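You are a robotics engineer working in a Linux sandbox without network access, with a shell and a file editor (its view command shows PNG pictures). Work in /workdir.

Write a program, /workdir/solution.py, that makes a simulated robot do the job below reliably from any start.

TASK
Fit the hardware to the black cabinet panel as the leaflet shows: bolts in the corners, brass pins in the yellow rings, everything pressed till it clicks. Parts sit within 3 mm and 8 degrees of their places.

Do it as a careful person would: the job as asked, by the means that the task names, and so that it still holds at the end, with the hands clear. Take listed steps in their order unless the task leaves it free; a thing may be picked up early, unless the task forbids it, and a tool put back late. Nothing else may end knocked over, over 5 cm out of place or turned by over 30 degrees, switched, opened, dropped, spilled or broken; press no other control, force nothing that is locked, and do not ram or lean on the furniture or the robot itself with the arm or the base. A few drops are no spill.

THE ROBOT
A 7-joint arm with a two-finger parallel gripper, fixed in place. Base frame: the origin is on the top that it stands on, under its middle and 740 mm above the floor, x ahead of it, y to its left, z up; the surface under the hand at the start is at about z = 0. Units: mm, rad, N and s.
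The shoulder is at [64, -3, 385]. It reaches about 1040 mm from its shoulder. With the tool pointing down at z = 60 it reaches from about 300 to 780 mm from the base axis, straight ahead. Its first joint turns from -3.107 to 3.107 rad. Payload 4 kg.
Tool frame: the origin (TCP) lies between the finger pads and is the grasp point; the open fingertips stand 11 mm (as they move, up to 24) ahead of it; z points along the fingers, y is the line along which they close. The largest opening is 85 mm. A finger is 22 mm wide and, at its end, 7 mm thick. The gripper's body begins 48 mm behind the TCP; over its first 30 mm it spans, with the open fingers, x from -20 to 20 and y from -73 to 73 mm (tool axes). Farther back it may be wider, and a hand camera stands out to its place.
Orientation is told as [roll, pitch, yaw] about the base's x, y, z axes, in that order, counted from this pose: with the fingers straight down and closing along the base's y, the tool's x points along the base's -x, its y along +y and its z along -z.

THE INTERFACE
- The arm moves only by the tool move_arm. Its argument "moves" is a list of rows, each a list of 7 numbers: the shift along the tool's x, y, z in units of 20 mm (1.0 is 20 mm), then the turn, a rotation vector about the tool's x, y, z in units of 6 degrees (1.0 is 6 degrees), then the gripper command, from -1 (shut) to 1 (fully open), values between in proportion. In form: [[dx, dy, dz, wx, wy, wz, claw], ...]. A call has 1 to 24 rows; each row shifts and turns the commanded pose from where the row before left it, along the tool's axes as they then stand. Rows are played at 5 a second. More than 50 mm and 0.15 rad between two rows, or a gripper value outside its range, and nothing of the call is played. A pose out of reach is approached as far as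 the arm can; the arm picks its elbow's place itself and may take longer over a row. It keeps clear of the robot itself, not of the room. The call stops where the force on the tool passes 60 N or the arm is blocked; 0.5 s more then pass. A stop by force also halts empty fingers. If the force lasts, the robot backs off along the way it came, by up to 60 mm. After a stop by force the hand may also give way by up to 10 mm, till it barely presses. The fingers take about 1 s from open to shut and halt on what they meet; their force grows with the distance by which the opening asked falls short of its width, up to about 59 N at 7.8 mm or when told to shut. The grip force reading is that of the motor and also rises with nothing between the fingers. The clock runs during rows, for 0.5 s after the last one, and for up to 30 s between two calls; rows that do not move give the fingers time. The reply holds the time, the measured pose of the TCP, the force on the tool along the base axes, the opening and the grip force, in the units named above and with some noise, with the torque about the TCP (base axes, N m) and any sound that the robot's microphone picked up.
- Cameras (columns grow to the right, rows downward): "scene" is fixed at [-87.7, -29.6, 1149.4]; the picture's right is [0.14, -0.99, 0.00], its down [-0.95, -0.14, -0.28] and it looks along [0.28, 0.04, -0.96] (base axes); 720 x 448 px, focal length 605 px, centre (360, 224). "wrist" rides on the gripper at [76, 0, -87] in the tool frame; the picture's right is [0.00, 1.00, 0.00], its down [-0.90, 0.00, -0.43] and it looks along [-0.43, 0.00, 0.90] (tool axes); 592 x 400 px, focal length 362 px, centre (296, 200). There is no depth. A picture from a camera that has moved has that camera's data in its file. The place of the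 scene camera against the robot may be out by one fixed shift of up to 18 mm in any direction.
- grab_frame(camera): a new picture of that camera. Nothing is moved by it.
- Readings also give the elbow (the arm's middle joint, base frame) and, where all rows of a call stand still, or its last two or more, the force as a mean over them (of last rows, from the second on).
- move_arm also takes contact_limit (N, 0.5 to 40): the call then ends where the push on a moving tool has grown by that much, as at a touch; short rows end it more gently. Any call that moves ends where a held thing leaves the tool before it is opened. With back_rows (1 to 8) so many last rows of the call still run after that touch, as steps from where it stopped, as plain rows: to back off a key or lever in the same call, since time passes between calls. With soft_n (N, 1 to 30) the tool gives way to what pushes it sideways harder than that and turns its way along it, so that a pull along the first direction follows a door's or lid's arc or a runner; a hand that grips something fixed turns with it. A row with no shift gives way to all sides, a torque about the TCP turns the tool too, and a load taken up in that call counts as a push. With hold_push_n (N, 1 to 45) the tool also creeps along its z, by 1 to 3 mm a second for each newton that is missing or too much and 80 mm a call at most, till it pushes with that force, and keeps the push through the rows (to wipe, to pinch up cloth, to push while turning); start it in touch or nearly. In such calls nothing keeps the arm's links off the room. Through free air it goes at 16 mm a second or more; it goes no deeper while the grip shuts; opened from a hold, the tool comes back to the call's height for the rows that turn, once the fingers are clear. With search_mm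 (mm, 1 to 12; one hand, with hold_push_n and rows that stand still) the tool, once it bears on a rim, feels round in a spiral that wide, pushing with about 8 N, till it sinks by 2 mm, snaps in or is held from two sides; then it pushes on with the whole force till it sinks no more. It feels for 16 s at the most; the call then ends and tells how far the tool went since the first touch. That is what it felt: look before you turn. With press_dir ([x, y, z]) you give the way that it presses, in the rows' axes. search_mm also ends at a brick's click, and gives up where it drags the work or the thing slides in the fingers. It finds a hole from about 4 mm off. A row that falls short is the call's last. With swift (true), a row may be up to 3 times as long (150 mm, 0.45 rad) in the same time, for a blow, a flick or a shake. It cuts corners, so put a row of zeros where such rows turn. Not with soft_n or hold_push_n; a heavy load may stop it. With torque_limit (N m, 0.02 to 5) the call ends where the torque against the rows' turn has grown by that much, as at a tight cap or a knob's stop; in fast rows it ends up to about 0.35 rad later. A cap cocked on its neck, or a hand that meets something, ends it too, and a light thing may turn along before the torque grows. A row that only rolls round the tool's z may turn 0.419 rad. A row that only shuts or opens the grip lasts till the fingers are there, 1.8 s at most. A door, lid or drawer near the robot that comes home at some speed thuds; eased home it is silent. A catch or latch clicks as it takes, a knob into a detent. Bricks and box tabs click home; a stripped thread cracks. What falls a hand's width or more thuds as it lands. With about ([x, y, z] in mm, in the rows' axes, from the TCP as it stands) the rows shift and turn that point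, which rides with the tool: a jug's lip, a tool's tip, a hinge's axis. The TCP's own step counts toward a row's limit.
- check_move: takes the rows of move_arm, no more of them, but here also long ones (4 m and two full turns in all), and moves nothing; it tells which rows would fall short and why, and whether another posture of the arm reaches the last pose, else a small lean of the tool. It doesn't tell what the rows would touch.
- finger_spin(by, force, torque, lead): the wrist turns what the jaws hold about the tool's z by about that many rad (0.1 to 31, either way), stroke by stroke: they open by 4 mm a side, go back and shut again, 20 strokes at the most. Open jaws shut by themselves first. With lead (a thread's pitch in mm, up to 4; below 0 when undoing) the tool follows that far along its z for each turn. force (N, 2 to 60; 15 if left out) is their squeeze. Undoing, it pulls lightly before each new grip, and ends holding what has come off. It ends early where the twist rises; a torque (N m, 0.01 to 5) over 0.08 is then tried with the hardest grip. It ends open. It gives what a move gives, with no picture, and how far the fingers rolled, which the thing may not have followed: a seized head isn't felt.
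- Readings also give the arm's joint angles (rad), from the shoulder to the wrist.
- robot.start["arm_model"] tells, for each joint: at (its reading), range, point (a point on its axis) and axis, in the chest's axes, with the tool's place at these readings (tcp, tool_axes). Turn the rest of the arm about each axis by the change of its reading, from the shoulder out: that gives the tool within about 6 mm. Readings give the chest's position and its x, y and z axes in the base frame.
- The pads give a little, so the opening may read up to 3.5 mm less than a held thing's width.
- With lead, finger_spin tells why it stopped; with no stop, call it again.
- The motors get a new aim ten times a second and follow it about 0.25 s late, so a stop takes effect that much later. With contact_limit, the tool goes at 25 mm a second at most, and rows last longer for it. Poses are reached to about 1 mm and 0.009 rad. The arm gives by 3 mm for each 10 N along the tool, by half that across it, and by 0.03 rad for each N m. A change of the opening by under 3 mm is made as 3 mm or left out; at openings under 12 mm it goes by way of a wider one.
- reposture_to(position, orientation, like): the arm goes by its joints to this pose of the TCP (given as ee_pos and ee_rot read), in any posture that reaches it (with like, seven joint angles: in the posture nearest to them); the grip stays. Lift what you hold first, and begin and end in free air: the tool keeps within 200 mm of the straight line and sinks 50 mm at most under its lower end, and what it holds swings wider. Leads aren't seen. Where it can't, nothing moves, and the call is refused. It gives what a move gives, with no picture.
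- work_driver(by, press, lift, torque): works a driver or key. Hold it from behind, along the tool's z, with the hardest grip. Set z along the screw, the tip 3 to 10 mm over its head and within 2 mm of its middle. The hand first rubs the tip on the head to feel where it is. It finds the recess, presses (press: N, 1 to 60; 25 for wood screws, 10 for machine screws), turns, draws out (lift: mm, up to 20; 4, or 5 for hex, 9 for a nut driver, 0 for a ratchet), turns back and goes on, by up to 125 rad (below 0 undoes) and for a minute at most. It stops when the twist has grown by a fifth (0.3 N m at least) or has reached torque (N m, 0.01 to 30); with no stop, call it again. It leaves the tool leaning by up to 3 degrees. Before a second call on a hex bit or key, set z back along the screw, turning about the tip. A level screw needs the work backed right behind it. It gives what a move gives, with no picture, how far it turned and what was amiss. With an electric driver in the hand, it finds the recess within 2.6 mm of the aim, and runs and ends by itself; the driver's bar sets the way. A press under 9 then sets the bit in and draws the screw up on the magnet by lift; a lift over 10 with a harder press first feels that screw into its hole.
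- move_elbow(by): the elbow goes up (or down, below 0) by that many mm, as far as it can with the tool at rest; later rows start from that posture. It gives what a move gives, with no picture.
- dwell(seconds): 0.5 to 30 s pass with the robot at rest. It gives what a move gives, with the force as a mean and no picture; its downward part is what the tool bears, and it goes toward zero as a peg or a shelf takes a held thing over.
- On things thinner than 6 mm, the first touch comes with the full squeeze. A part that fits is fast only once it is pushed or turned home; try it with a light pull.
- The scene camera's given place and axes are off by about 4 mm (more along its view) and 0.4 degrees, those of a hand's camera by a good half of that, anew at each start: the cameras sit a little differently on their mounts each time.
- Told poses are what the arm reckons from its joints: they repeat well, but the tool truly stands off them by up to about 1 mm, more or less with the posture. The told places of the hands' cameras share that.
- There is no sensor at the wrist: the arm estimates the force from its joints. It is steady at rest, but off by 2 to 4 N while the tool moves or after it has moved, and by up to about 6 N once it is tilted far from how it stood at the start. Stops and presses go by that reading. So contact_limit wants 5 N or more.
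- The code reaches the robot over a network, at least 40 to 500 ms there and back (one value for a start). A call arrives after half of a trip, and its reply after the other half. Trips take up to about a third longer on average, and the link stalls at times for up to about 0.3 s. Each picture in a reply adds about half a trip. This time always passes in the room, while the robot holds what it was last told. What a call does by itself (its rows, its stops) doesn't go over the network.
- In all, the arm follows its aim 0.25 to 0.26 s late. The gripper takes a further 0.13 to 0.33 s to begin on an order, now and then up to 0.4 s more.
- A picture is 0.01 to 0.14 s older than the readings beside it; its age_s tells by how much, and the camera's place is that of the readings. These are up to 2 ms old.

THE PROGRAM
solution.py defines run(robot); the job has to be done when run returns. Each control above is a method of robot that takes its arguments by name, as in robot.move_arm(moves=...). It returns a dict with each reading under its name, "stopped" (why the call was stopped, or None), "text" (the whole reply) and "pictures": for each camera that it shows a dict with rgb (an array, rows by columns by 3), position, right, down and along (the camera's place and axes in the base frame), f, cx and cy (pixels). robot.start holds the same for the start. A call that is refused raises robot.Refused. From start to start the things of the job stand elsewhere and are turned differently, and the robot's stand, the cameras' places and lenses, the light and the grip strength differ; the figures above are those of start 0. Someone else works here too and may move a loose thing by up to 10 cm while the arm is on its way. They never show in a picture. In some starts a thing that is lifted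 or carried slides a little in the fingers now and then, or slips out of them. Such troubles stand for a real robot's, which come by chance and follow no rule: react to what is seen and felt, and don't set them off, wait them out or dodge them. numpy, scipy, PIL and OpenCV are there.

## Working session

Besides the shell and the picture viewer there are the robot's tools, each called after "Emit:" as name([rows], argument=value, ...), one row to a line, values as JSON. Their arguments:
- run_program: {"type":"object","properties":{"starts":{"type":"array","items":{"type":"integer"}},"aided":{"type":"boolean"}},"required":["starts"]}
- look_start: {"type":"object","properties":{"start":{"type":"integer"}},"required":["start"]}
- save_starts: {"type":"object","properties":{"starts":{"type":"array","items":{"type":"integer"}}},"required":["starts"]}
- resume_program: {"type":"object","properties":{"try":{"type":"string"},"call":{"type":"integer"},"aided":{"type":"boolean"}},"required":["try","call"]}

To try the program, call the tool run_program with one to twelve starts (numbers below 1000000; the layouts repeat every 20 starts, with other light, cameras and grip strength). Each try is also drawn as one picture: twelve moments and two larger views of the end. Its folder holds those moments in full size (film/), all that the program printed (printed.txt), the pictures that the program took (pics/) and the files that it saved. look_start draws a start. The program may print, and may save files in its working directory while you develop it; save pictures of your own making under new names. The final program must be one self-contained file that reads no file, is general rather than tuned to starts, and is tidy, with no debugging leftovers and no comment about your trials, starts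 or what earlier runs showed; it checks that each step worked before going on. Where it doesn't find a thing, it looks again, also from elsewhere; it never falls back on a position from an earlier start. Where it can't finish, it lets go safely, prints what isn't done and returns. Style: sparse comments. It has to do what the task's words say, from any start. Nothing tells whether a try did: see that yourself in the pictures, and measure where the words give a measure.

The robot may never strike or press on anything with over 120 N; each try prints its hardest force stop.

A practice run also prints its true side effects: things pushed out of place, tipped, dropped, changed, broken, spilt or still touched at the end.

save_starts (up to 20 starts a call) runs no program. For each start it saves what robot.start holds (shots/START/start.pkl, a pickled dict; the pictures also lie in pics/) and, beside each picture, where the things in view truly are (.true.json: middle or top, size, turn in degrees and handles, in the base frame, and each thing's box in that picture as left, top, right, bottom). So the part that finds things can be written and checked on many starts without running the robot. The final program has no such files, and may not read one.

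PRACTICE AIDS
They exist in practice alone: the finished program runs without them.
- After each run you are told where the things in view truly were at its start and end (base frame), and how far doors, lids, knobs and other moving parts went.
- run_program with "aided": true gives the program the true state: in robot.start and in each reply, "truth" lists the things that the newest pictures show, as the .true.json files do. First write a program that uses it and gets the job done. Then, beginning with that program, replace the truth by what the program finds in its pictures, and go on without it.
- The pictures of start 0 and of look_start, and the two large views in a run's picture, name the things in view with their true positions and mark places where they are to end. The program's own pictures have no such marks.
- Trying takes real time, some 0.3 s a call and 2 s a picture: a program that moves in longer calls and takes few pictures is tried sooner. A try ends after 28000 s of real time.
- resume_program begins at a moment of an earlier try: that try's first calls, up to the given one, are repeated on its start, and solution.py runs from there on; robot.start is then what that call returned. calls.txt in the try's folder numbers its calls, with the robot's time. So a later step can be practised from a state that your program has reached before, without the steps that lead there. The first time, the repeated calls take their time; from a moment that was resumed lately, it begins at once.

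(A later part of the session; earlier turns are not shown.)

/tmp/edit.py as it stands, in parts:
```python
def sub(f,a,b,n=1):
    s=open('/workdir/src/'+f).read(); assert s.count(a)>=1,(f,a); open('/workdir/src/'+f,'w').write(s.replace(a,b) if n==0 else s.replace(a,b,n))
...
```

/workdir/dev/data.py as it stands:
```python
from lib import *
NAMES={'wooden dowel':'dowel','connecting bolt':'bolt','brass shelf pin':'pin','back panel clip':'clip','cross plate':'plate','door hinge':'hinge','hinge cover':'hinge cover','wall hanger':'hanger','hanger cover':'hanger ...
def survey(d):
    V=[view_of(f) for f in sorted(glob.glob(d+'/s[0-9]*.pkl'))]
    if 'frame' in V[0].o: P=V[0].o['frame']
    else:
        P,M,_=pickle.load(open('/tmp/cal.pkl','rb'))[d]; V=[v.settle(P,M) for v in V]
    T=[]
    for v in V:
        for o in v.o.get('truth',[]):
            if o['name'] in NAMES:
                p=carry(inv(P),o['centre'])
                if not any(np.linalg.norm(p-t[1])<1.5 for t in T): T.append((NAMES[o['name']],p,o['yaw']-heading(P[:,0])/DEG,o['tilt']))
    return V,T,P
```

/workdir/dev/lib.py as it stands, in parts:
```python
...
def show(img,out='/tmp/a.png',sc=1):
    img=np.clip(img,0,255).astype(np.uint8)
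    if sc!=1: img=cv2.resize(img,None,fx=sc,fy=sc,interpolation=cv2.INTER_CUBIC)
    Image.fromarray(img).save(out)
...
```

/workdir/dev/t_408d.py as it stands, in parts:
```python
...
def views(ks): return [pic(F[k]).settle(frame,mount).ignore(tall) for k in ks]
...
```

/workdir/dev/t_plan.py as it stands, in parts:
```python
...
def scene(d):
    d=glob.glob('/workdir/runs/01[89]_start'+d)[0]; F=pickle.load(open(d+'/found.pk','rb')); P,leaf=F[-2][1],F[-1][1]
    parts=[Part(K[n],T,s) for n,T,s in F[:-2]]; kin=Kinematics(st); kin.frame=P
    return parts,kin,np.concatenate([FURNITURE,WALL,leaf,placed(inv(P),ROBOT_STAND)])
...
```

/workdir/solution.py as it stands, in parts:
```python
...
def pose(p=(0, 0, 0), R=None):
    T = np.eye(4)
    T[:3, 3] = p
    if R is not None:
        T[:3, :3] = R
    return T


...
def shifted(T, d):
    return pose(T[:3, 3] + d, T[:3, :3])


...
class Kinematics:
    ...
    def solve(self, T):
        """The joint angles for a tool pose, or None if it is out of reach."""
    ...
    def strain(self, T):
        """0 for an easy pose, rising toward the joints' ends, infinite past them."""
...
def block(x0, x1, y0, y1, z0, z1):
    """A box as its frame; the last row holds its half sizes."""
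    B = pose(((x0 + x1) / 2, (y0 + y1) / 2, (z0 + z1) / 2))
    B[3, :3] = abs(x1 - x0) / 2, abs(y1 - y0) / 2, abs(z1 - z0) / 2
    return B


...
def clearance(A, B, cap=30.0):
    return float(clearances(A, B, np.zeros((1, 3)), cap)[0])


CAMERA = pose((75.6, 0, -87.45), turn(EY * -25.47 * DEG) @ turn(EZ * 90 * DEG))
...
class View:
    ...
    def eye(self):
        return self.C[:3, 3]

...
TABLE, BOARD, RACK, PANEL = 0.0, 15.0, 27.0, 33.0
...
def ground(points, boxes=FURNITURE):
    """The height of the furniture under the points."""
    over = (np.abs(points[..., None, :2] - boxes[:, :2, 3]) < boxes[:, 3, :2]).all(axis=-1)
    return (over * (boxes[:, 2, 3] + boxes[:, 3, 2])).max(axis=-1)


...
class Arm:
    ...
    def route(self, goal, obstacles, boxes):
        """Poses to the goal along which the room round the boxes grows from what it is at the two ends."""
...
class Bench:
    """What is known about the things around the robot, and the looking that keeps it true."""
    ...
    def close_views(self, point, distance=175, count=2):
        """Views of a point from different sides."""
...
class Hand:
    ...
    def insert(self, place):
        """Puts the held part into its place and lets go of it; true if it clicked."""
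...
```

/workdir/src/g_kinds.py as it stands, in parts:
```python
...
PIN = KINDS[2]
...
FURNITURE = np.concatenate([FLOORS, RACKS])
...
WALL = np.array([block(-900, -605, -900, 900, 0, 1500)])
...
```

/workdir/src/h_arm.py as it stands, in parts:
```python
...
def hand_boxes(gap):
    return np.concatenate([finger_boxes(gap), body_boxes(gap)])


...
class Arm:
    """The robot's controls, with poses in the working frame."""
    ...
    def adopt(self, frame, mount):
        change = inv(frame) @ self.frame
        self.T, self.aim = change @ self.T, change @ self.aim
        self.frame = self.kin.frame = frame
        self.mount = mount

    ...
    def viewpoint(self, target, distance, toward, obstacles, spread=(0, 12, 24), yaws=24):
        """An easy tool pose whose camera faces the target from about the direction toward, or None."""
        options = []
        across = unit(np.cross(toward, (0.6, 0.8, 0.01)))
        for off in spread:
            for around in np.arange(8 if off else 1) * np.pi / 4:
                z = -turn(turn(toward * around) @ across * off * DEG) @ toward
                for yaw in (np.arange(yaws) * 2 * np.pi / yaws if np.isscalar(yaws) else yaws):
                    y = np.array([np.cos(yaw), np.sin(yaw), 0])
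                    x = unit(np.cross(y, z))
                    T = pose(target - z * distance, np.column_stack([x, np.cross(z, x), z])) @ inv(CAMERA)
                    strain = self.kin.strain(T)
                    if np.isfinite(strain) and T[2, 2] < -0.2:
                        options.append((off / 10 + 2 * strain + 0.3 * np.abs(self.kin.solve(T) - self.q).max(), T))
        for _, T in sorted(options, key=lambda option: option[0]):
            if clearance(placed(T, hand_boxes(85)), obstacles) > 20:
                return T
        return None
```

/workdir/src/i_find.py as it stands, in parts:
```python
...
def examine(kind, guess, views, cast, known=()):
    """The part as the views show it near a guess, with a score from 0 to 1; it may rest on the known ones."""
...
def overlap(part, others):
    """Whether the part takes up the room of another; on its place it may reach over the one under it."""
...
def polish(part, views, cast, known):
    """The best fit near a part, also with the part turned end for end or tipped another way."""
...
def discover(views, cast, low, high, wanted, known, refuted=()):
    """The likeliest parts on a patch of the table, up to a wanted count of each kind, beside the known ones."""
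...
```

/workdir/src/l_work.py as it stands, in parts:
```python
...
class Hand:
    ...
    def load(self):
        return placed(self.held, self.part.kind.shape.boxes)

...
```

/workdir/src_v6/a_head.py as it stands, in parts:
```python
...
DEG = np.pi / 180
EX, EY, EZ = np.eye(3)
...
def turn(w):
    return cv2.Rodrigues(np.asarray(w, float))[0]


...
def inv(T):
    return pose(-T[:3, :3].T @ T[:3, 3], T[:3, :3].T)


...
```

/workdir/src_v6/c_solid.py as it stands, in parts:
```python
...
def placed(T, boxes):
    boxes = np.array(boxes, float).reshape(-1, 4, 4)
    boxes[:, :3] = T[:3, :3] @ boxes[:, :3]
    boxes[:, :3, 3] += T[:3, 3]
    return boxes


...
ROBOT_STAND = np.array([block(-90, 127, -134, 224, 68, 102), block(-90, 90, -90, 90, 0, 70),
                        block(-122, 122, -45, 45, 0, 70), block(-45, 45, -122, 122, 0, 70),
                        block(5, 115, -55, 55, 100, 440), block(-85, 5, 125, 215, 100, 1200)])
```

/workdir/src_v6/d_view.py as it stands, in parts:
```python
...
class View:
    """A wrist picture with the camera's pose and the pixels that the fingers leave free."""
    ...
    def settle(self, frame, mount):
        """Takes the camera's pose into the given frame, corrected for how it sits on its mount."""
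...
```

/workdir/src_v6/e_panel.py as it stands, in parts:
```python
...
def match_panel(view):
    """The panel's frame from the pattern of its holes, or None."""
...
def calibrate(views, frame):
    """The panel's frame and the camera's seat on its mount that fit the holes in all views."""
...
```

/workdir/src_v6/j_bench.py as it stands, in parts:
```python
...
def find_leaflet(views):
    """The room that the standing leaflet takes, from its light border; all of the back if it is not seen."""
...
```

```bash
cd /workdir; sed -n 1900,2148p solution.py; awk '$1>=596 && $1<=730' runs/029_start408/calls.txt | awk '{printf "%s:%s:%s ",$1,$2,substr($4,1,4)}'
```

```text
# ---------------------------------------------------------------- handling

# How far over its seat a part is when it first can touch, and when it has surely gone in.
DEPTHS = {"dowel": (12, 9.7), "bolt": (10, 7.5), "pin": (9, 6.8), "clip": (9, 6.5), "plate": (10, 7.5), "hinge": (7, 6),
          "hinge cover": (4.5, 5), "hanger": (10, 7.5), "hanger cover": (17.5, 5)}
# Where a part is tried after each look at it: away from the camera, which judges that way worst, and across.
POKES = [[(0, 0), (1.4, 0), (-1.4, 0)], [(0, 0), (0, 1.2), (0, -1.2), (2.8, 0), (-2.8, 0)],
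         [(0, 0), (1.4, 1.2), (-1.4, -1.2), (1.4, -1.2), (-1.4, 1.2)]]


def slack(view, point):
    """How far the holes near a point show off their places; the arm's reckoning is out by that much."""
    found, places = find_holes(view, 2)
    weight = 1 / (1 + (np.linalg.norm(HOLE_TOPS[found] - point, axis=1) / 50) ** 4)
    return weight @ (view.on_level(places, PANEL) - HOLE_TOPS[found]) / (weight.sum() + 0.2)


def pose_in_hand(shape, guess, view, tool):
    """The pose of a held part, which may have slid or swung between the pads."""
    pads = tool @ pose(EZ * (tip_reach(view.gap) - 5))
    trust = stiffness((1.0, 0.15, 1.0), (0.004, 0.03, 0.004), tool[:3, :3])
    near = fit(shape, guess, [view], trust, (), 2.5)
    fits = [fit(shape, pads @ pose((x, 0, z), turn(EY * pitch)) @ inv(pads) @ guess, [view], trust / 2, (), 2.5)
            for x, z, pitch in itertools.product((0, 4, -4), (0, 4, -4, 8), (0, 0.15, -0.15, 0.35, -0.35))]

    def merit(T):
        shift, angle = apart(T, near)
        return support(shape, T, [view]) * (1 - min(0.25, shift / 10 + angle) - 0.08 * (T is not near))

    return max([near] + fits, key=merit)


class Hand:
    """Takes parts, sets them down, puts them in and presses on them."""

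    def __init__(self, bench):
        self.bench, self.arm = bench, bench.arm
        self.part = self.held = None
        self.failed = []

    def planner(self, part):
        return Planner(self.arm.kin, self.bench.obstacles(part), self.failed)

    @property
    def load(self):
        return placed(self.held, self.part.kind.shape.boxes)

    def pick(self, part, grasp):
        arm, shape = self.arm, part.kind.shape
        self.failed.append(grasp.tool)
        arm.spread(grasp.opening, self.bench.obstacles())
        arm.travel(shifted(grasp.tool, grasp.entry), self.bench.obstacles())
        view, screens = arm.look(), nearby(FURNITURE, part.middle, 100)
        T = fit(shape, grasp.T, [view], stiffness((1.2, 1.2, 0.4), (0.01, 0.01, 0.04)), screens, 2.0)
        seen = support(shape, T, [view], screens)
        if seen < 0.25 or apart(T, grasp.T)[0] > 3:
            raise Trouble("the part has moved")
        tool = T @ inv(grasp.T) @ grasp.tool
        going = arm.line(shifted(tool, grasp.entry * 0.3), contact_limit=14) and arm.glide(tool, contact_limit=14)
        for _ in range(2):
            going = going and apart(arm.T, tool)[0] > 1.2 and arm.glide(tool, contact_limit=14)
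        if apart(arm.T, tool)[0] > (2.2 if part.kind.round else 3.2):
            arm.line(shifted(arm.T, grasp.entry))
            raise Trouble("the fingers met something")
        ray = carry(T, shape.middle) - view.eye
        rise = self.feel_floor(tool) if part.kind.round else 0.0
        offset = (arm.T[:3, 3] - tool[:3, 3] - rise * ray / min(ray[2], -0.6 * np.linalg.norm(ray))) @ tool[:3, :3]
        if not arm.take(grasp.width):
            arm.line(shifted(arm.T, grasp.entry))
            raise Trouble("the fingers did not find the part")
        self.part, self.held = part, shifted(inv(grasp.G), -offset * (1, 0, 1))
        if not arm.line(shifted(arm.aim, EZ * 25), 9):
            raise Trouble("the part did not come up")

    def feel_floor(self, tool):
        """Touches a floor that the fingertips are just over; gives how much higher it is than reckoned."""
        arm, fingers = self.arm, finger_boxes(self.arm.opening)
        bottom = lowest(tool, fingers)
        floor = nearest_level(bottom)
        if clearance(placed(shifted(tool, -EZ * 2), fingers), FURNITURE) > 0 or bottom - floor > 2:
            return 0.0
        idle = arm.force[2]
        self.push(tool[2, 3] + floor - bottom - 2, 6, (tool, idle), 1.2)
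        rise = lowest(arm.T, fingers) - floor if arm.force[2] - idle > 5 else 0.0
        arm.line(shifted(arm.aim, EZ * (arm.T[2, 3] - arm.aim[2, 3])))
        return float(np.clip(rise, -1.5, 1.5))

    def look_in_hand(self):
        """Corrects how the part sits in the fingers; gives the view."""
        arm, view = self.arm, self.arm.look()
        T = pose_in_hand(self.part.kind.shape, arm.T @ self.held, view, arm.T)
        self.held = inv(arm.T) @ T
        return view

    def let_go(self):
        arm, part = self.arm, self.part
        arm.holding, self.part = None, None
        part.T = arm.T @ self.held
        arm.line(arm.T)
        arm.release()
        way = self.planner(part).way_out(arm.T, arm.opening)
        arm.line(shifted(arm.aim, EZ * 30 if way is None else way))

    def put_down(self, rest):
        arm = self.arm
        arm.travel(shifted(rest, EZ * 20) @ inv(self.held), self.bench.obstacles(self.part), self.load)
        self.look_in_hand()
        tool = rest @ inv(self.held)
        if np.isinf(self.planner(self.part).pose_cost(shifted(tool, EZ * 3), arm.gap + 7)):
            tool = arm.T
        bottom = min(lowest(tool, hand_boxes(arm.gap + 7)), *carry(tool @ self.held, self.part.kind.shape.corners)[:, 2])
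        if arm.line(shifted(tool, EZ * (PANEL + 4 - bottom)), contact_limit=12):
            self.push(tool[2, 3] + PANEL - 0.5 - bottom, 5, (arm.T, arm.force[2]))
        self.let_go()

    def set_down_here(self):
        """Lowers the held part till it touches, and lets go."""
        arm = self.arm
        drop = lowest(arm.T, np.concatenate([hand_boxes(arm.gap), self.load])) - ground(arm.T[:3, 3])
        arm.line(shifted(arm.T, -EZ * max(drop, 0.1)), 10, contact_limit=7)
        self.let_go()

    def shove(self, part, tool, shift):
        """Lowers the shut fingers behind a part or onto it, and moves them on by the shift."""
        arm = self.arm
        arm.spread(0, self.bench.obstacles())
        arm.travel(shifted(tool, EZ * 30), self.bench.obstacles())
        if all(arm.glide(shifted(tool, EZ * height), contact_limit=10) for height in (9, 5)):
            self.push(tool[2, 3] - 0.3, 6, (tool, arm.force[2]), 1.5)
            arm.line(shifted(arm.aim, shift), 8, contact_limit=13)
            part.T = shifted(part.T, (arm.T[:3, 3] - tool[:3, 3]) * (1, 1, 0))
            arm.line(shifted(arm.T, EZ * 2 - 2 * unit(shift)))
        arm.line(shifted(arm.T, EZ * 30))

    def push(self, floor, force, free, step=2.5):
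        """Presses straight down till a click, a force or a height of the tool; free is a reading just before it touched."""
        arm, (start, idle), clicks = self.arm, free, self.arm.clicks
        while arm.clicks == clicks and arm.T[2, 3] > floor + 0.4 and arm.force[2] - idle < force:
            drift = 0.7 * (start[:3, 3] - arm.T[:3, 3]) * (1, 1, 0)
            down = np.clip(min((force - arm.force[2] + idle) / 3, arm.T[2, 3] - floor), 1, step)
            going = arm.line(shifted(arm.aim, drift - EZ * down))
            if not going or arm.aim[2, 3] < floor - force / 2:
                break

    def hover(self, place):
        """Brings the held part just over its place; gives the tool's pose with the part seated."""
        arm, kind, planner = self.arm, self.part.kind, self.planner(self.part)
        touch, entered = DEPTHS[kind.name]
        over, seat = EZ * (touch + 14), None
        for _ in range(4):
            for short in (None, entered - 1.2):
                if seat is None or np.isinf(planner.seat_cost(seat @ inv(self.held), arm.gap, entered - 1.2)):
                    cost, seat = planner.seat(kind, place, inv(self.held), arm.gap, short)
                    seat = seat if np.isfinite(cost) else None
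            if seat is None:
                break
            tool = shifted(seat, over) @ inv(self.held)
            shift, angle = apart(arm.T, tool)
            if shift > 25 or angle > 0.3:
                detour = planner.way_round(tool, np.concatenate([hand_boxes(arm.gap), self.load]))
                arm.travel(shifted(tool, detour), planner.obstacles, self.load)
            if apart(arm.aim, tool)[0] > 0.1 and not arm.line(tool, contact_limit=14):
                break
            off = slack(self.look_in_hand(), place[:3, 3])
            shift, angle = apart(tool @ self.held, shifted(seat, over))
            if shift < 3 and angle < 0.08 and np.isfinite(planner.seat_cost(seat @ inv(self.held), arm.gap, entered - 1.2)):
                return shifted(seat, off) @ inv(self.held)
        raise Trouble("the part sits badly in the fingers")

    def poke(self, tool):
        """Lowers the held part toward a pose of the tool and, if it goes in, pushes it on; true if it went in."""
        arm, kind, clicks = self.arm, self.part.kind, self.arm.clicks
        touch, entered = DEPTHS[kind.name]
        for height in (7, 4, 2):
            if not arm.glide(shifted(tool, EZ * (touch + height)), contact_limit=10):
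                arm.line(shifted(arm.T, EZ * 4))
                return False
        floor = tool[2, 3] + max(PANEL - lowest(tool, finger_boxes(arm.gap)), -1.5)
        idle = arm.force[2]
        self.push(max(floor, tool[2, 3] + entered - 1.5), 11, (tool, idle), 1.5)
        blocked = arm.T[2, 3] > tool[2, 3] + entered
        if arm.clicks == clicks and not blocked:
            aslant = kind.round and abs(self.held[2, 2]) < np.cos(25 * DEG)
            self.push(floor, 13 if aslant else 50, (arm.T, idle), 1.5)
            blocked = kind.name in RESTS_ON and arm.force[2] - idle > 48
        if arm.clicks > clicks or not blocked:
            return True
        arm.line(shifted(arm.T, EZ * 4))
        return False

    def insert(self, place):
        """Puts the held part into its place and lets go of it; true if it clicked."""
        arm, clicks = self.arm, self.arm.clicks
        for pokes in POKES:
            tool = self.hover(place)
            axes = turn(EZ * heading(place[:3, 3] - (tool @ CAMERA)[:3, 3]))
            if any(self.poke(shifted(tool, axes[:, :2] @ poke)) for poke in pokes):
                self.let_go()
                return arm.clicks > clicks
            arm.line(shifted(arm.aim, EZ * 10))
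            if self.part.kind.name == "hanger cover":
                self.held = self.held @ flat(0, 0, 0, np.pi)
        raise Trouble("the part does not go in")

    def press(self, part, place):
        """Presses the part home with the tips of the shut fingers; true at a click."""
        arm, planner = self.arm, self.planner(part)
        top = carry(place, EZ * part.kind.shape.corners[:, 2].max())
        leans = np.array([0, 6, -6, 12, -12, 18, -18, 27, -27, 36]) * DEG
        options = []
        for yaw, lean in itertools.product(np.arange(24) * np.pi / 12, leans):
            R = tool_axes(yaw, lean)
            tool = pose(top - R @ (-10.5 * np.sign(lean), 0, tip_reach(0)), R)
            cost = abs(lean) * 6 + planner.pose_cost(tool, 0) + arm.kin.strain(shifted(tool, EZ * 40))
            if np.isfinite(cost):
                options.append((cost + 0.1 * np.abs(arm.kin.solve(tool) - arm.q).max(), tool))
        if not options:
            raise Trouble("the part can't be pressed")
        tool = cheapest(options, 1)[0][1]
        arm.spread(0, self.bench.obstacles())
        height = max(carry(part.T, part.kind.shape.corners)[:, 2].max() - top[2], 2) + 4
        arm.travel(shifted(tool, EZ * (height + 20)), self.bench.obstacles())
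        for over in (6, 0):
            arm.glide(shifted(tool, EZ * (height + over)), contact_limit=10)
        clicks = arm.clicks
        self.push(tool[2, 3] - 1.5, 56, (arm.T, arm.force[2]))
        arm.line(shifted(tool, EZ * 35))
        return arm.clicks > clicks

    def recover(self):
        """Leaves the hand empty and clear after a mishap."""
        arm = self.arm
        if arm.holding:
            rest = self.planner(self.part).parking(self.part.kind, (arm.T @ self.held)[:3, :3], inv(self.held), arm.gap)
            with contextlib.suppress(Trouble):
                if rest is not None:
                    self.put_down(rest)
        for _ in range(3):
            with contextlib.suppress(Trouble):
                if arm.holding:
                    self.set_down_here()
        if self.part:
            self.part.T = arm.T @ self.held
            self.bench.strike_off(self.part)
            self.part = None
            arm.release()
        arm.line(arm.raised(arm.T, hand_boxes(arm.gap), 80), contact_limit=20)


596:884.8:move 597:885.6:move 598:887.1:move 599:888.3:move 600:893.1:move 601:894.3:move 602:895.1:move 603:897.0:move 604:902.0:move 605:902.1:grab 606:903.5:move 607:903.6:grab 608:905.0:move 609:905.1:grab 610:907.3:move 611:907.4:grab 612:911.9:move 613:913.6:move 614:913.7:grab 615:915.1:move 616:915.3:grab 617:917.5:move 618:917.6:grab 619:919.5:move 620:919.6:grab 621:921.7:move 622:921.8:grab 623:928.6:move 624:928.7:grab 625:933.8:move 626:933.9:grab 627:943.7:move 628:943.8:grab 629:945.6:move 630:945.7:grab 631:947.6:move 632:947.7:grab 633:951.0:move 634:951.1:grab 635:953.2:move 636:953.3:grab 637:956.3:move 638:956.4:grab 639:958.0:move 640:958.1:grab 641:960.4:move 642:960.5:grab 643:962.7:move 644:962.8:grab 645:964.2:move 646:964.3:grab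 647:967.7:move 648:967.9:grab 649:969.8:move 650:970.6:move 651:973.0:repo 652:974.0:move 653:974.2:grab 654:976.2:move 655:976.3:grab 656:978.0:move 657:978.1:grab 658:979.7:move 659:979.8:grab 660:981.5:move 661:981.6:grab 662:983.4:move 663:983.5:grab 664:985.5:move 665:985.6:grab 666:998.0:move 667:998.1:grab 668:1000.3:move 669:1001.5:move 670:1004.0:repo 671:1005.0:move 672:1005.2:grab 673:1009.4:move 674:1012.4:move 675:1013.2:move 676:1015.7:repo 677:1016.5:move 678:1016.6:grab 679:1018.8:move 680:1018.9:grab 681:1021.5:move 682:1021.6:grab 683:1023.0:move 684:1023.2:grab 685:1029.9:move 686:1030.0:grab 687:1035.8:move 688:1037.0:move 689:1038.8:move 690:1042.0:repo 691:1043.1:move 692:1043.2:grab 693:1052.2:move 694:1052.3:grab 695:1053.9:move 696:1054.0:grab 697:1055.9:move 698:1056.0:grab 699:1060.4:move 700:1061.2:move 701:1063.3:repo 702:1064.1:move 703:1064.2:grab 704:1066.6:move 705:1066.7:grab 706:1069.0:move 707:1069.2:grab 708:1071.5:move 709:1071.6:grab 710:1074.1:move 711:1074.2:grab 712:1076.2:move 713:1076.3:grab 714:1078.8:move 715:1079.0:grab 716:1082.1:move 717:1082.2:grab 718:1086.0:move 719:1086.1:grab 720:1087.9:move 721:1088.0:grab 722:1089.8:move 723:1089.8:grab 724:1092.2:move 725:1092.3:grab 726:1094.1:move 727:1094.2:grab 728:1096.8:move 729:1096.9:grab 730:1099.3:move 
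```

```bash
cd /workdir; sed -i 's/^known=.*/DOWEL,BOLT=KINDS[:2]\n&/' dev/t_408d.py; cat >> dev/t_408d.py <<'E'
W=views(range(105,123))
for p in discover(W,cast,low,high,{PIN:1},known):
    for pair in ((123,124),(149,150),(155,156),(181,182)):
        C=views(pair); b=examine(PIN,p.T,C,cast,known); print(pair,'%.2f'%b.score,b.middle,overlap(b,known))
        b=polish(b,C,cast,known); print('   polished %.2f'%b.score,b.middle,overlap(b,known))
E
python dev/t_408d.py | tail -n +22
```

```text
range(94, 98)
   pin [ 480.64 -111.31    4.85] 0.64 [ 1.   -0.05 -0.08]
range(99, 103)
   pin [ 480.1  -111.11    4.87] 0.56 [ 1.   -0.04 -0.08]
range(105, 123)
   pin [ 480.32 -111.51    4.84] 0.63 [ 0.99 -0.06 -0.08]
range(125, 129)
   pin [ 480.4  -111.04    4.78] 0.64 [ 1.   -0.03 -0.08]
range(151, 155)
   pin [ 480.34 -111.36    4.78] 0.66 [ 1.   -0.04 -0.08]
range(157, 161)
   pin [ 480.67 -111.07    4.85] 0.68 [ 1.   -0.06 -0.08]
(123, 124) 0.63 [-19.52 149.86   4.9 ] False
   polished 0.63 [-19.52 149.86   4.9 ] False
(149, 150) 0.56 [-18.63 150.42   4.84] False
   polished 0.58 [-18.57 150.43   4.81] False
(155, 156) 0.68 [-19.13 149.76   4.82] False
   polished 0.69 [-19.12 149.75   4.79] False
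(181, 182) 0.68 [-19.34 149.89   4.84] False
   polished 0.70 [-19.31 149.87   4.81] False
```

```bash
cd /workdir; cat dev/t_search.py | head -60; echo ------; cat dev/t_plan.py | head -70; cat dev/both.sh; ls shots | tr '\n' ' '; cat dev/edit.py
```

```text
from data import *
TR=pickle.load(open('/workdir/dev/truth.pkl','rb'))
def load_run(d):
    d=glob.glob('/workdir/runs/01[89]_start'+d)[0]
    V,_,P=survey(d); V0=[view_of(f) for f in sorted(glob.glob(d+'/c[0-9]*.pkl'))]
    V0=[v.settle(P,V[0].o['mount']) for v in V0]; cast=colour_cast(V0); leaf=find_leaflet(V0)
    return d,[v.ignore(leaf).ignore(placed(inv(P),ROBOT_STAND)) for v in V],TR[d],cast,P,leaf
if __name__=='__main__':
  for d in sys.argv[1:]:
    d,V,T,cast,P,leaf=load_run(d); t=time.time(); line=d[-3:]
    F=discover(V,cast,(-560,-280),(540,230),{k:len(k.homes) for k in KINDS},[])
    if 'SRC' not in os.environ: pickle.dump([(p.kind.name,p.T,p.score) for p in F]+[('P',P,0),('leaf',leaf,0)],open(d+'/found.pk','wb'))
    for kind in KINDS:
        tr=[x for x in T if x[0]==kind.name]; out=[]; G=[p for p in F if p.kind is kind]
        for x in tr:
            r=[p for p in G if np.linalg.norm((p.middle-x[1])[:2])<7]
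            if r:
                p=r[0]; G.remove(p); e=np.linalg.norm(p.middle-x[1]); ti=np.arccos(p.T[2,2])/DEG; dt=min(abs(ti-x[3]),abs(180-ti-x[3]) if kind.name=='dowel' else 99)
                if (p.score<0.5 and x[3]>0) or e>3.3 or dt>5: out.append('%.2f'%p.score+(' e%.1f'%e if e>3.3 else '')+(' t%.0f/%d'%(ti,x[3]) if dt>5 or x[3] else '')+',')
            else: out.append('MISS%s'%x[1].round())
        out+=['F%.2f%s'%(p.score,p.middle.round()) for p in G]
        if out: line+=' | '+kind.name+' '+' '.join(out)
    print(line,'%.0fs'%(time.time()-t),flush=True)
------
from data import *
K={k.name:k for k in KINDS}
st=pickle.load(open(sorted(glob.glob('/workdir/shots/*/start.pkl'))[0],'rb'))
def scene(d):
    d=glob.glob('/workdir/runs/01[89]_start'+d)[0]; F=pickle.load(open(d+'/found.pk','rb')); P,leaf=F[-2][1],F[-1][1]
    parts=[Part(K[n],T,s) for n,T,s in F[:-2]]; kin=Kinematics(st); kin.frame=P
    return parts,kin,np.concatenate([FURNITURE,WALL,leaf,placed(inv(P),ROBOT_STAND)])
lean=lambda T:int(round(np.arccos(np.clip(-T[2,2],-1,1))/DEG))*(1 if T[2,0]>-0.01 else -1)
if __name__=='__main__':
  for d in sys.argv[1:]:
    parts,kin,fixed=scene(d); t=time.time(); line=d
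    for kind in KINDS:
        line+=' '+kind.name[:2]+kind.name[6:8].strip()+':'
        todo=[p for p in parts if p.kind is kind]
        for place in kind.places:
            opts=[]
            for part in todo:
                pl=Planner(kin,np.concatenate([fixed]+[p.boxes for p in parts if p is not part]))
                c,g=pl.direct(kind,part.T,place); s=' %.1f'%c if g else ' '
                if g is not None:
                    a,b=lean(g.tool),lean(pl.seat(kind,place,g.G,g.width)[1]@g.G)
                    if abs(a)>26 or abs(b)>26: s+='(%d,%d)'%(a,b)
                if c>4.5:
                    c2,g,T=pl.staged(kind,part.T,place); s+='>%.1f'%c2; c=min(c,c2)
                    if g is None: s+=str(np.round(part.middle).astype(int)).replace(' ','_')
                    elif apart(g.tool,g.T@g.G)[1]>0.01 or g.width not in [h.width for h in HOLDS[kind.name]]: s+='r%.0f/%.0f'%(g.width,apart(g.tool,g.T@g.G)[1]/DEG)
                opts.append((c,s,part))
            if not opts: continue
            c,s,part=min(opts,key=lambda o:o[0]); todo.remove(part); line+=s
            part.T=place
    print(line,'%.0fs'%(time.time()-t),flush=True)
export OMP_NUM_THREADS=1; (python3 $1 200 201 202 203 204 205 206 207 208 209 > /tmp/o1 2>&1 &  python3 $1 210 211 212 213 214 215 216 217 218 219 > /tmp/o2 2>&1; wait); cat /tmp/o1 /tmp/o2
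0 1 10 11 12 13 14 15 16 17 18 19 2 3 4 5 6 7 8 9 def sub(f,a,b,n=1):
    s=open('/workdir/src/'+f).read(); assert s.count(a)>=1,(f,a); open('/workdir/src/'+f,'w').write(s.replace(a,b) if n==0 else s.replace(a,b,n))
def cut(f,a,b,new):
    s=open('/workdir/src/'+f).read(); i=s.index(a); j=s.index(b,i) if b else len(s); open('/workdir/src/'+f,'w').write(s[:i]+new+s[j:])
```

```bash
cd /workdir; cat > dev/t_408e.py <<'E'
from lib import *
import json
def pic(f,gap=85):
    j=json.load(open(f[:-4]+'.json')); j['rgb']=np.array(Image.open(f).convert('RGB'))
    return View(j,gap)
d='/workdir/runs/029_start408'
F=sorted(glob.glob(d+'/pics/*_wrist.png'),key=lambda f:int(os.path.basename(f).split('_')[0]))
V=[pic(f) for f in F[1:7]]; frame=match_panel(V[0]); frame,mount=calibrate(V,frame); [v.settle(frame,mount) for v in V]
tall=np.concatenate([find_leaflet(V),placed(inv(frame),[*ROBOT_STAND,*placed(frame,WALL)])])
class R: start=pickle.load(open('/workdir/shots/8/start.pkl','rb'))
arm=Arm(R); arm.adopt(frame,mount); obst=np.concatenate([FURNITURE,tall])
for z in (4.8,18.5):
  for dist in (162,175,190,210):
    pt=np.array([-19.3,149.9,z]); n=0
    for az in np.arange(0,360,30)*DEG:
        toward=turn(EZ*az)@turn(EY*27*DEG)@EZ
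        n+=arm.viewpoint(pt,dist,toward,obst,spread=(0,12,22)) is not None
    print(z,dist,n,'of 12')
E
python dev/t_408e.py
```

```text
4.8 162 0 of 12
4.8 175 12 of 12
4.8 190 12 of 12
4.8 210 12 of 12
18.5 162 12 of 12
18.5 175 12 of 12
18.5 190 12 of 12
18.5 210 12 of 12
```

```bash
cd /workdir; diff -r src src_v6 && echo same; cp solution.py /workdir/dev/solution_v6.py
python - <<'E'
import sys; sys.path.insert(0,'/workdir/dev')
from edit import *
sub('h_arm.py','''        for _, T in sorted(options, key=lambda option: option[0]):
            if clearance(placed(T, hand_boxes(85)), obstacles) > 20:
                return T
        return None
''','''        for back, (_, T) in itertools.product((0, 15, 40), sorted(options, key=lambda option: option[0])):
            T = shifted(T, -back * (T @ CAMERA)[:3, 2])
            if clearance(placed(T, hand_boxes(85)), obstacles) > 20 and np.isfinite(self.kin.strain(T)):
                return T
        return None
''')
sub('h_arm.py','''"""An easy tool pose whose camera faces the target from about the direction toward, or None."""''','''"""An easy tool pose whose camera faces the target from about toward, farther off if room is short, or None."""''')
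E
sed -n 92,222p solution.py; grep -n "TABLE_TOP\|^FURNITURE\|^WALL\|^ROBOT_STAND\|^TABLE" -A3 src/e_panel.py | head -70
```

```text
same
# ---------------------------------------------------------------- the arm

class Kinematics:
    """Joint angles of the arm with its elbow up, good to a few degrees."""

    def __init__(self, start):
        model = start["arm_model"]
        chest = np.array(start["chest position"], float)
        self.frame = np.eye(4)
        self.at = np.array(model["at"])
        self.points = np.array(model["point"]) + chest
        self.axes = unit(model["axis"])
        axes = Rotation.from_matrix(np.array(model["tool_axes"]).T).as_matrix()
        self.tool = pose(np.array(model["tcp"]) + chest, axes)
        self.zero, points, self.zero_axes = self.chain(np.zeros(7))
        self.shoulder = np.array([points[0][0], points[0][1], points[1][2]])
        self.upper = points[3][2] - points[1][2]
        self.fore = points[5][2] - points[3][2]
        self.hand = self.zero[2, 3] - points[5][2]
        self.signs = np.sign(self.zero_axes[np.arange(7), [2, 1, 2, 1, 2, 1, 2]])

    def chain(self, q):
        T, points, axes = np.eye(4), [], []
        for point, axis, angle in zip(self.points, self.axes, q - self.at):
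            points.append(carry(T, point))
            axes.append(T[:3, :3] @ axis)
            R = turn(axis * angle)
            T = T @ pose(point - R @ point, R)
        return T @ self.tool, np.array(points), np.array(axes)

    def forward(self, q):
        return inv(self.frame) @ self.chain(q)[0]

    def solve(self, T):
        """The joint angles for a tool pose, or None if it is out of reach."""
        T = self.frame @ T
        w = T[:3, 3] - self.hand * T[:3, 2] - self.shoulder
        c = (w @ w - self.upper ** 2 - self.fore ** 2) / (2 * self.upper * self.fore)
        if not np.cos(2.48) < c < np.cos(0.25) or np.hypot(w[0], w[1]) < 120:
            return None
        elbow = np.arccos(c)
        lift = np.arctan2(np.hypot(w[0], w[1]), w[2]) - np.arctan2(
            self.fore * np.sin(elbow), self.upper + self.fore * c)
        W = (turn(EZ * heading(w)) @ turn(EY * (lift + elbow))).T @ T[:3, :3] @ self.zero[:3, :3].T
        twist, bend = np.arctan2(W[1, 2], W[0, 2]), np.arccos(np.clip(W[2, 2], -1, 1))
        roll = np.arctan2(W[1, 0] - W[0, 1], W[0, 0] + W[1, 1])
        if abs(twist) > (2.1 if bend > 0.35 else np.pi / 2):
            twist, bend = wrap(twist + np.pi), -bend
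        twist *= min(1.0, abs(bend) / 0.15)
        return np.array([heading(w), lift, 0, elbow, twist, bend, wrap(roll - twist)]) * self.signs

    def strain(self, T):
        """0 for an easy pose, rising toward the joints' ends, infinite past them."""
        q = self.solve(T)
        if q is None:
            return np.inf
        q = np.abs(q)
        room = np.array([2.9 - q[0], 2.48 - q[3], q[3] - 0.25, 1.97 - q[5], 2.9 - q[6]])
        if room.min() < 0:
            return np.inf
        return float(np.sum(np.clip(1 - room / [0.3, 0.08, 0.4, 0.25, 0.4], 0, 1) ** 2) + 0.1 * q[4] ** 2)


# ---------------------------------------------------------------- clearance

def block(x0, x1, y0, y1, z0, z1):
    """A box as its frame; the last row holds its half sizes."""
    B = pose(((x0 + x1) / 2, (y0 + y1) / 2, (z0 + z1) / 2))
    B[3, :3] = abs(x1 - x0) / 2, abs(y1 - y0) / 2, abs(z1 - z0) / 2
    return B


def placed(T, boxes):
    boxes = np.array(boxes, float).reshape(-1, 4, 4)
    boxes[:, :3] = T[:3, :3] @ boxes[:, :3]
    boxes[:, :3, 3] += T[:3, 3]
    return boxes


def nearby(boxes, point, reach):
    outside = np.abs(np.einsum("bi,bij->bj", point - boxes[:, :3, 3], boxes[:, :3, :3])) - boxes[:, 3, :3]
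    return boxes[np.linalg.norm(np.maximum(outside, 0), axis=1) < reach]


def clearances(A, B, shifts, cap):
    """The least gap between two sets of boxes for each shift of the first; below 0 they overlap."""
    d = B[None, :, :3, 3] - A[:, None, :3, 3]
    outside = np.abs(np.einsum("abi,bij->abj", d, B[:, :3, :3])) - B[None, :, 3, :3]
    rough = np.linalg.norm(np.maximum(outside, 0), axis=2) - np.linalg.norm(A[:, 3, :3], axis=1)[:, None]
    i, j = np.nonzero(rough < cap + np.linalg.norm(shifts, axis=1).max())
    if not len(i):
        return np.full(len(shifts), float(cap))
    a, b = A[i, :3, :3].transpose(0, 2, 1), B[j, :3, :3].transpose(0, 2, 1)
    axes = np.concatenate([a, b, np.cross(a[:, :, None], b[:, None]).reshape(-1, 9, 3)], axis=1)
    length = np.linalg.norm(axes, axis=2, keepdims=True)
    axes = np.where(length > 0.05, axes / np.maximum(length, 0.05), a[:, :1])
    sizes = np.abs(axes @ A[i, :3, :3]) @ A[i, 3, :3, None] + np.abs(axes @ B[j, :3, :3]) @ B[j, 3, :3, None]
    gaps = np.abs(axes @ d[i, j, :, None] - axes @ shifts.T) - sizes
    return np.minimum(gaps.max(axis=1).min(axis=0), cap)


def clearance(A, B, cap=30.0):
    return float(clearances(A, B, np.zeros((1, 3)), cap)[0])


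CAMERA = pose((75.6, 0, -87.45), turn(EY * -25.47 * DEG) @ turn(EZ * 90 * DEG))


def tip_reach(gap):
    return float(np.interp(gap, [0, 8, 18, 28, 42, 60, 85], [24.0, 24.3, 24.3, 23.6, 22.0, 18.7, 11.0]))


def finger_boxes(gap):
    tip, y = tip_reach(gap), gap / 2
    return np.array([block(-w, w, s * y, s * (y + t), tip - back, tip - front) for s in (1, -1)
                     for w, t, front, back in ((11, 7, 0, 19), (9, 12.5, 5, 19), (12, 14, 19, 38))])


def body_boxes(gap):
    tip, y = tip_reach(gap), gap / 2
    return np.array([block(-19, 19, s * max(y - 10, 0), s * (y + 30), -48, tip - 38) for s in (1, -1)] + [
        block(-20, 20, -73, 73, -78, -48), block(-38, 38, -50, 50, -145, -78), block(-47, 47, -47, 47, -355, -145),
        block(20, 70, -15, 15, -140, -95), block(40, 90, -46, 46, -200, -140),
        placed(CAMERA, block(-22, 22, -22, 22, -26, 2))[0]])


ROBOT_STAND = np.array([block(-90, 127, -134, 224, 68, 102), block(-90, 90, -90, 90, 0, 70),
                        block(-122, 122, -45, 45, 0, 70), block(-45, 45, -122, 122, 0, 70),
                        block(5, 115, -55, 55, 100, 440), block(-85, 5, 125, 215, 100, 1200)])


6:TABLE, BOARD, RACK, PANEL = 0.0, 15.0, 27.0, 33.0
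7-HOLES = np.array([(x, y, 2.5) for y in (-93, 66) for x in (-64, -32, 0, 32, 64)]
8-                 + [(x, -93, 4) for x in (-138, -106, 106, 138)]
9-                 + [(x, y, 4) for x in (-189, 189) for y in (-92, -40, 20, 72)]
```

```bash
cd /workdir; sed -n 313,345p solution.py; cat > dev/t_blind.py <<'E'
from t_plan import *
# Which spots can't be looked at from two sides?
class R: start=st
for d in sys.argv[1:]:
    parts,kin,fixed=scene(d); P=kin.frame
    arm=Arm(R); arm.adopt(P,np.eye(4))
    b=Bench.__new__(Bench); b.arm=arm; b.parts=parts; b.fixed=fixed; b.tall=fixed[len(FURNITURE):]
    home=arm.viewpoint(np.array([0,0,BOARD]),260,EZ,fixed)
    class Fake:
        def __init__(s,T): s.eye=(T@CAMERA)[:3,3]
        def ignore(s,_): return s
    def travel(goal,obst,load=()):
        arm.route(goal,obst,hand_boxes(85)); arm.T=arm.aim=goal; arm.q=arm.kin.solve(goal)
    arm.travel=travel; arm.look=lambda:Fake(arm.T)
    t=time.time(); print(d,P[:3,3])
    for y in (240,200,165,150,130,60,-60,-130,-160,-175,-200,-250,-320):
        line='%5d '%y
        for x in range(-560,561,56):
            pt=np.array([x,y,0.]); pt[2]=ground(pt)+4.5
            if clearance(placed(pose(pt),block(-4,4,-4,4,-4,4)),b.tall)<0: line+=' #'; continue
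            arm.T=arm.aim=home; arm.q=arm.kin.solve(home)
            n=len(b.close_views(pt,162)); line+=' '+('.' if n==2 else str(n))
        print(line,flush=True)
    print('%.0fs'%(time.time()-t))
E
cd dev; export OMP_NUM_THREADS=1; (SRC=src_v6 timeout 550 python t_blind.py 208 > /tmp/o1 2>&1 & timeout 550 python t_blind.py 208 > /tmp/o2 2>&1; wait); paste /tmp/o1 /tmp/o2
```

```text
# ---------------------------------------------------------------- the panel
# From here on places are in the panel's frame: its middle, x to the right, y toward the groove.

TABLE, BOARD, RACK, PANEL = 0.0, 15.0, 27.0, 33.0
HOLES = np.array([(x, y, 2.5) for y in (-93, 66) for x in (-64, -32, 0, 32, 64)]
                 + [(x, -93, 4) for x in (-138, -106, 106, 138)]
                 + [(x, y, 4) for x in (-189, 189) for y in (-92, -40, 20, 72)]
                 + [(x, 98, 2.5) for x in (-118, -102, 47, 63)] + [(135, 50, 5), (135, 82, 5)], float)
HOLE_TOPS = np.column_stack([HOLES[:, :2], np.full(len(HOLES), PANEL)])


def hole_spots(view):
    """Places on the panel's level where a small warm spot lies on a dark ground."""
    rgb = view.soft
    scale = view.f / (view.eye[2] - PANEL)
    warm = cv2.GaussianBlur(rgb[..., 0] - rgb[..., 2], (0, 0), 2.8 * scale)
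    size = int(13 * scale) * 2 + 1
    ground = cv2.medianBlur(view.rgb, size).astype(np.float32)
    rise = warm - (ground[..., 0] - ground[..., 2])
    dull = (np.abs(ground[..., 0] - ground[..., 2]) < 0.2 * ground[..., 1] + 4) & (ground[..., 1] < 170)
    peak = (rise == cv2.dilate(rise, np.ones((size // 2, size // 2)))) & dull & view.free & (rise > 3)
    v, u = np.nonzero(peak)
    keep = np.argsort(-rise[v, u])[:70]
    return view.on_level(np.column_stack([u, v])[keep], PANEL)[:, :2] if len(keep) else np.zeros((0, 2))


def match_panel(view):
    """The panel's frame from the pattern of its holes, or None."""
    spots, holes = hole_spots(view) @ (1, 1j), HOLES[:, :2] @ (1, 1j)
    if len(spots) < 12:
        return None
    i, j = np.triu_indices(len(spots), 1)
    seen, known = spots[j] - spots[i], holes[None] - holes[:, None]
208 [ 329.82 -129.53    0.19]	208 [ 329.82 -129.53    0.19]
  240  . . . . . . # # # # # # # # . . . . . . .	  240  . . . . . . # # # # # # # # . . . . . . .
  200  . . . . . . # # # # # # # # . . . . . . .	  200  . . . . . . # # # # # # # # . . . . . . .
  165  . . . . . . . 0 0 1 1 # # # . . . . . . .	  165  . . . . . . . . . . . # # # . . . . . . .
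  150  . . . . . . . . 1 0 0 0 0 1 . . . . . . .	  150  . . . . . . . . . . . . . . . . . . . . .
  130  . . . . . . . . . . . . . . . . . . . . .	  130  . . . . . . . . . . . . . . . . . . . . .
   60  . . . . . . . . . . . . . . . . . . . . .	   60  . . . . . . . . . . . . . . . . . . . . .
  -60  . . . . . . . . . . . . . . . . . . . . .	  -60  . . . . . . . . . . . . . . . . . . . . .
 -130  . . . . . . . . . . . . . . . . . . . . .	 -130  . . . . . . . . . . . . . . . . . . . . .
 -160  . . . . . . 1 1 . . . . . . . . . . . . .	 -160  . . . . . . . . . . . . . . . . . . . . .
 -175  . . . . . 1 0 0 . . . . . . . . . . . . .	 -175  . . . . . . . . . . . . . . . . . . . . .
 -200  . . . . 0 0 0 0 0 0 . . . . . . . . . . .	 -200  . . . . . . . . . . . . . . . . . . . . .
 -250  . . . . 0 0 0 # # # 1 . . . . . . . . . .	 -250  . . . . 0 0 0 # # # . . . . . . . . . . .
 -320  . . . . 0 0 # # # # . . . . . . . . . . .	 -320  . . . . 0 0 # # # # . . . . . . . . . . .
123s	129s
```

```bash
cd /workdir/dev; export OMP_NUM_THREADS=1; (timeout 550 python t_blind.py 202 > /tmp/o1 2>&1 & timeout 550 python t_blind.py 209 > /tmp/o2 2>&1; wait); paste /tmp/o1 /tmp/o2
cat > t_seq.py <<'E'
from lib import *
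import json
d=glob.glob('/workdir/runs/0*_start'+sys.argv[1])[-1]
F=sorted(glob.glob(d+'/pics/*_wrist.png'),key=lambda f:int(os.path.basename(f).split('_')[0]))
if len(sys.argv)==2:
    out=[]
    for k,f in enumerate(F):
        j=json.load(open(f[:-4]+'.json')); p=np.array(j['position']); a=np.array(j['along'])
        t=(15-p[2])/a[2]; q=p+a*t
        out.append('%d(%d,%d|%d)'%(k,q[0],q[1],t))
    print(' '.join(out[25:]))
else:
    ims=[]
    for k in map(int,sys.argv[2:]):
        im=np.array(Image.open(F[k]).convert('RGB'))[70:370,96:496].copy()
        cv2.putText(im,str(k),(5,20),0,0.7,(255,0,0),2); ims.append(im)
    while len(ims)%4: ims.append(ims[0]*0)
    show(np.vstack([np.hstack(ims[i:i+4]) for i in range(0,len(ims),4)]))
E
python t_seq.py 418; echo; python t_seq.py 407
```

```text
202 [329.15  19.34   0.11]	209 [329.74 169.96   0.16]
  240  . . . . . # # # # # # # # . . . . . . . .	  240  . . . . . . . . # # # # # # # # . . . . .
  200  . . . . . # # # # # # # # . . . . . . . .	  200  . . . . . . . . # # # # # # # # . . . . .
  165  . . . . . . . . . . . . . . . . . . . . .	  165  . . . . . . . . # # # # # # # # . . . . .
  150  . . . . . . . . . . . . . . . . . . . . .	  150  . . . . . . . . . . . . . . . . . . . . .
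  130  . . . . . . . . . . . . . . . . . . . . .	  130  . . . . . . . . . . . . . . . . . . . . .
   60  . . . . . . . . . . . . . . . . . . . . .	   60  . . . . . . . . . . . . . . . . . . . . .
  -60  . . . . . . . . . . . . . . . . . . . . .	  -60  . . . . . . . . . . . . . . . . . . . . .
 -130  . . . . . . . . . . . . . . . . . . . . .	 -130  . . . . . . . . . . . . . . . . . . . . .
 -160  . . . . . . . . . . . . . . . . . . . . .	 -160  . . . . . . . . . . . . . . . . . . . . .
 -175  . . . . . . . . . . . . . . . . . . . . .	 -175  . . . . . . . . . . . . . . . . . . . . .
 -200  . . . . . . . . . . . . . . . . . . . . .	 -200  . . . . . . . . . . . . . . . . . . . . .
 -250  . . . . . . . . 0 # # # # . . . . . . . .	 -250  . . . . . . . . . . 0 0 # # # . . . . . .
 -320  . . . . . . . . 0 # # # # . . . . . . . .	 -320  . . . . . . . . . . 0 # # # # # . . . . .
146s	120s
25(180,434|181) 26(184,422|182) 27(185,427|173) 28(290,357|175) 29(289,358|180) 30(283,348|193) 31(302,359|193) 32(293,359|180) 33(291,359|170) 34(290,358|177) 35(284,347|194) 36(303,359|193) 37(290,357|181) 38(290,359|172) 39(290,359|178) 40(377,387|170) 41(381,388|171) 42(376,395|162) 43(368,434|226) 44(365,419|229) 45(352,515|170) 46(356,516|169) 47(349,517|158) 48(347,94|165) 49(354,107|190) 50(338,96|189) 51(381,151|228) 52(279,-21|178) 53(283,-21|186) 54(370,574|169) 55(373,572|169) 56(351,582|158) 57(315,261|165) 58(312,229|188) 59(321,245|188) 60(315,304|227) 61(341,-20|176) 62(344,-19|186) 63(241,482|197) 64(241,462|197) 65(246,473|174) 66(237,357|176) 67(235,353|182) 68(239,417|200) 69(259,428|201) 70(245,428|173) 71(402,358|175) 72(399,356|182) 73(236,555|200) 74(258,561|201) 75(249,550|181) 76(210,-19|182) 77(213,-19|191) 78(231,519|200) 79(251,508|200) 80(244,518|175) 81(401,-20|173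) 82(393,-19|184) 83(449,498|167) 84(454,496|168) 85(466,512|159) 86(452,497|167) 87(455,498|167) 88(445,529|168) 89(444,532|166) 90(448,530|158) 91(315,231|164) 92(316,228|186) 93(325,244|186) 94(314,292|220) 95(220,151|182) 96(225,157|191) 97(464,588|166) 98(467,589|167) 99(463,585|158) 100(315,230|165) 101(316,225|187) 102(326,243|186) 103(317,291|219) 104(383,147|183) 105(386,150|197) 106(311,473|187) 107(317,487|187) 108(309,483|173) 109(428,276|172) 110(428,278|173) 111(428,276|180) 112(342,427|177) 113(345,432|178) 114(342,430|161) 115(344,430|178) 116(340,435|178) 117(339,430|162) 118(334,433|178) 119(339,428|178) 120(337,434|160) 121(322,217|183) 122(331,169|258) 123(335,248|206) 124(335,219|207) 125(367,220|193) 126(402,68|211) 127(336,105|204) 128(350,82|203) 129(352,102|189) 130(428,111|171) 131(428,116|180) 132(192,-175|189) 133(186,-184|188) 134(192,-177|181) 135(315,125|266) 136(316,224|208) 137(327,245|208) 138(320,238|186) 139(237,293|168) 140(236,291|174) 141(291,-290|170) 142(293,-295|170) 143(293,-292|158) 144(348,239|182) 145(341,252|210) 146(342,225|210) 147(311,217|209) 148(238,8|184) 149(237,20|189) 150(301,-167|217) 151(310,-169|219) 152(340,-166|160) 153(237,290|172) 154(233,290|183) 155(94,-224|202) 156(92,-223|203) 157(101,-209|143) 158(324,280|175) 159(341,250|240) 160(341,222|241) 161(346,241|192) 162(216,48|178) 163(216,48|191) 164(415,-109|187) 165(428,-117|188) 166(425,-108|172) 167(242,291|187) 168(248,291|199) 169(432,-209|186) 170(419,-202|186) 171(411,-209|177) 172(201,47|198) 173(198,47|211) 174(230,605|219) 175(242,599|219) 176(258,605|173) 177(397,34|174) 178(393,34|182) 179(402,448|199) 180(411,443|200) 181(413,449|159) 182(394,33|181) 183(392,33|187) 184(393,34|185) 185(259,309|219) 186(389,310|219) 187(390,169|218) 188(391,29|218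) 189(261,29|217) 190(260,168|218)

25(445,482|169) 26(446,478|170) 27(440,488|159) 28(289,386|223) 29(289,376|232) 30(353,445|169) 31(352,441|169) 32(360,445|160) 33(364,250|207) 34(362,261|217) 35(346,317|187) 36(341,301|188) 37(336,314|197) 38(351,294|197) 39(353,307|184) 40(350,312|167) 41(350,308|177) 42(349,416|170) 43(346,420|169) 44(354,426|158) 45(351,56|164) 46(342,40|189) 47(359,50|190) 48(378,104|227) 49(277,-66|180) 50(285,-67|185) 51(176,151|170) 52(179,150|170) 53(170,154|162) 54(328,82|181) 55(343,108|191) 56(361,119|191) 57(383,177|228) 58(342,-66|175) 59(345,-66|185) 60(239,435|198) 61(240,415|199) 62(245,425|173) 63(238,309|173) 64(238,306|182) 65(244,503|198) 66(256,521|199) 67(245,516|173) 68(402,309|174) 69(401,307|182) 70(241,456|200) 71(257,472|200) 72(240,456|180) 73(212,-62|183) 74(217,-63|191) 75(234,382|198) 76(247,367|198) 77(245,379|173) 78(400,-69|173) 79(404,-67|181) 80(138,582|149) 81(148,582|150) 82(138,596|142) 83(350,51|164) 84(344,40|185) 85(361,50|186) 86(360,67|196) 87(196,95|198) 88(202,98|211) 89(338,527|166) 90(343,527|166) 91(330,526|158) 92(345,43|167) 93(354,58|189) 94(335,48|189) 95(374,94|220) 96(342,39|187) 97(359,49|187) 98(360,68|196) 99(368,75|202) 100(369,75|201) 101(373,81|214) 102(300,435|189) 103(310,425|189) 104(308,433|175) 105(376,286|249) 106(377,166|250) 107(476,166|249) 108(477,286|249) 109(407,248|198) 110(407,226|198) 111(450,231|211) 112(390,315|250) 113(389,196|250) 114(489,195|249) 115(488,315|249) 116(338,371|178) 117(339,365|177) 118(349,371|162) 119(380,106|217) 120(328,119|258) 121(344,65|207) 122(336,37|208) 123(342,53|189) 124(427,232|170) 125(427,227|178) 126(487,199|162) 127(482,195|160) 128(494,198|152) 129(274,167|250) 130(273,46|250) 131(374,46|250) 132(374,166|250) 133(343,138|206) 134(343,109|207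) 135(345,122|179) 136(348,47|169) 137(339,35|205) 138(364,49|206) 139(369,89|215) 140(427,28|187) 141(427,38|193) 142(268,-235|188) 143(274,-225|189) 144(272,-229|167) 145(236,243|169) 146(236,240|177) 147(98,-247|174) 148(99,-247|175) 149(93,-263|156) 150(224,-2|179) 151(232,-3|184) 152(292,-160|221) 153(302,-165|221) 154(331,-159|168) 155(236,242|174) 156(231,242|186) 157(245,-335|213) 158(250,-338|213) 159(255,-378|142) 160(378,205|166) 161(337,181|239) 162(362,181|238) 163(356,192|190) 164(215,-2|178) 165(215,-3|190) 166(416,-260|185) 167(427,-265|186) 168(422,-258|173) 169(240,241|186) 170(247,241|201) 171(430,-159|186) 172(418,-153|186) 173(411,-160|176) 174(199,-2|197) 175(196,-2|213) 176(459,415|217) 177(470,409|217) 178(467,436|174) 179(394,-14|174) 180(394,-17|183) 181(402,394|199) 182(408,403|199) 183(412,399|158) 184(394,-15|179) 185(392,-15|184) 186(392,-15|184) 187(258,259|220) 188(389,259|220) 189(390,119|220) 190(389,-20|220) 191(259,-20|220) 192(258,119|220)
```

```bash
cd /workdir/dev; python t_seq.py 418 112 113 114 115 116 117 118 119 120 121 123 125 126 83 85 86
```

```text
(no output)
```

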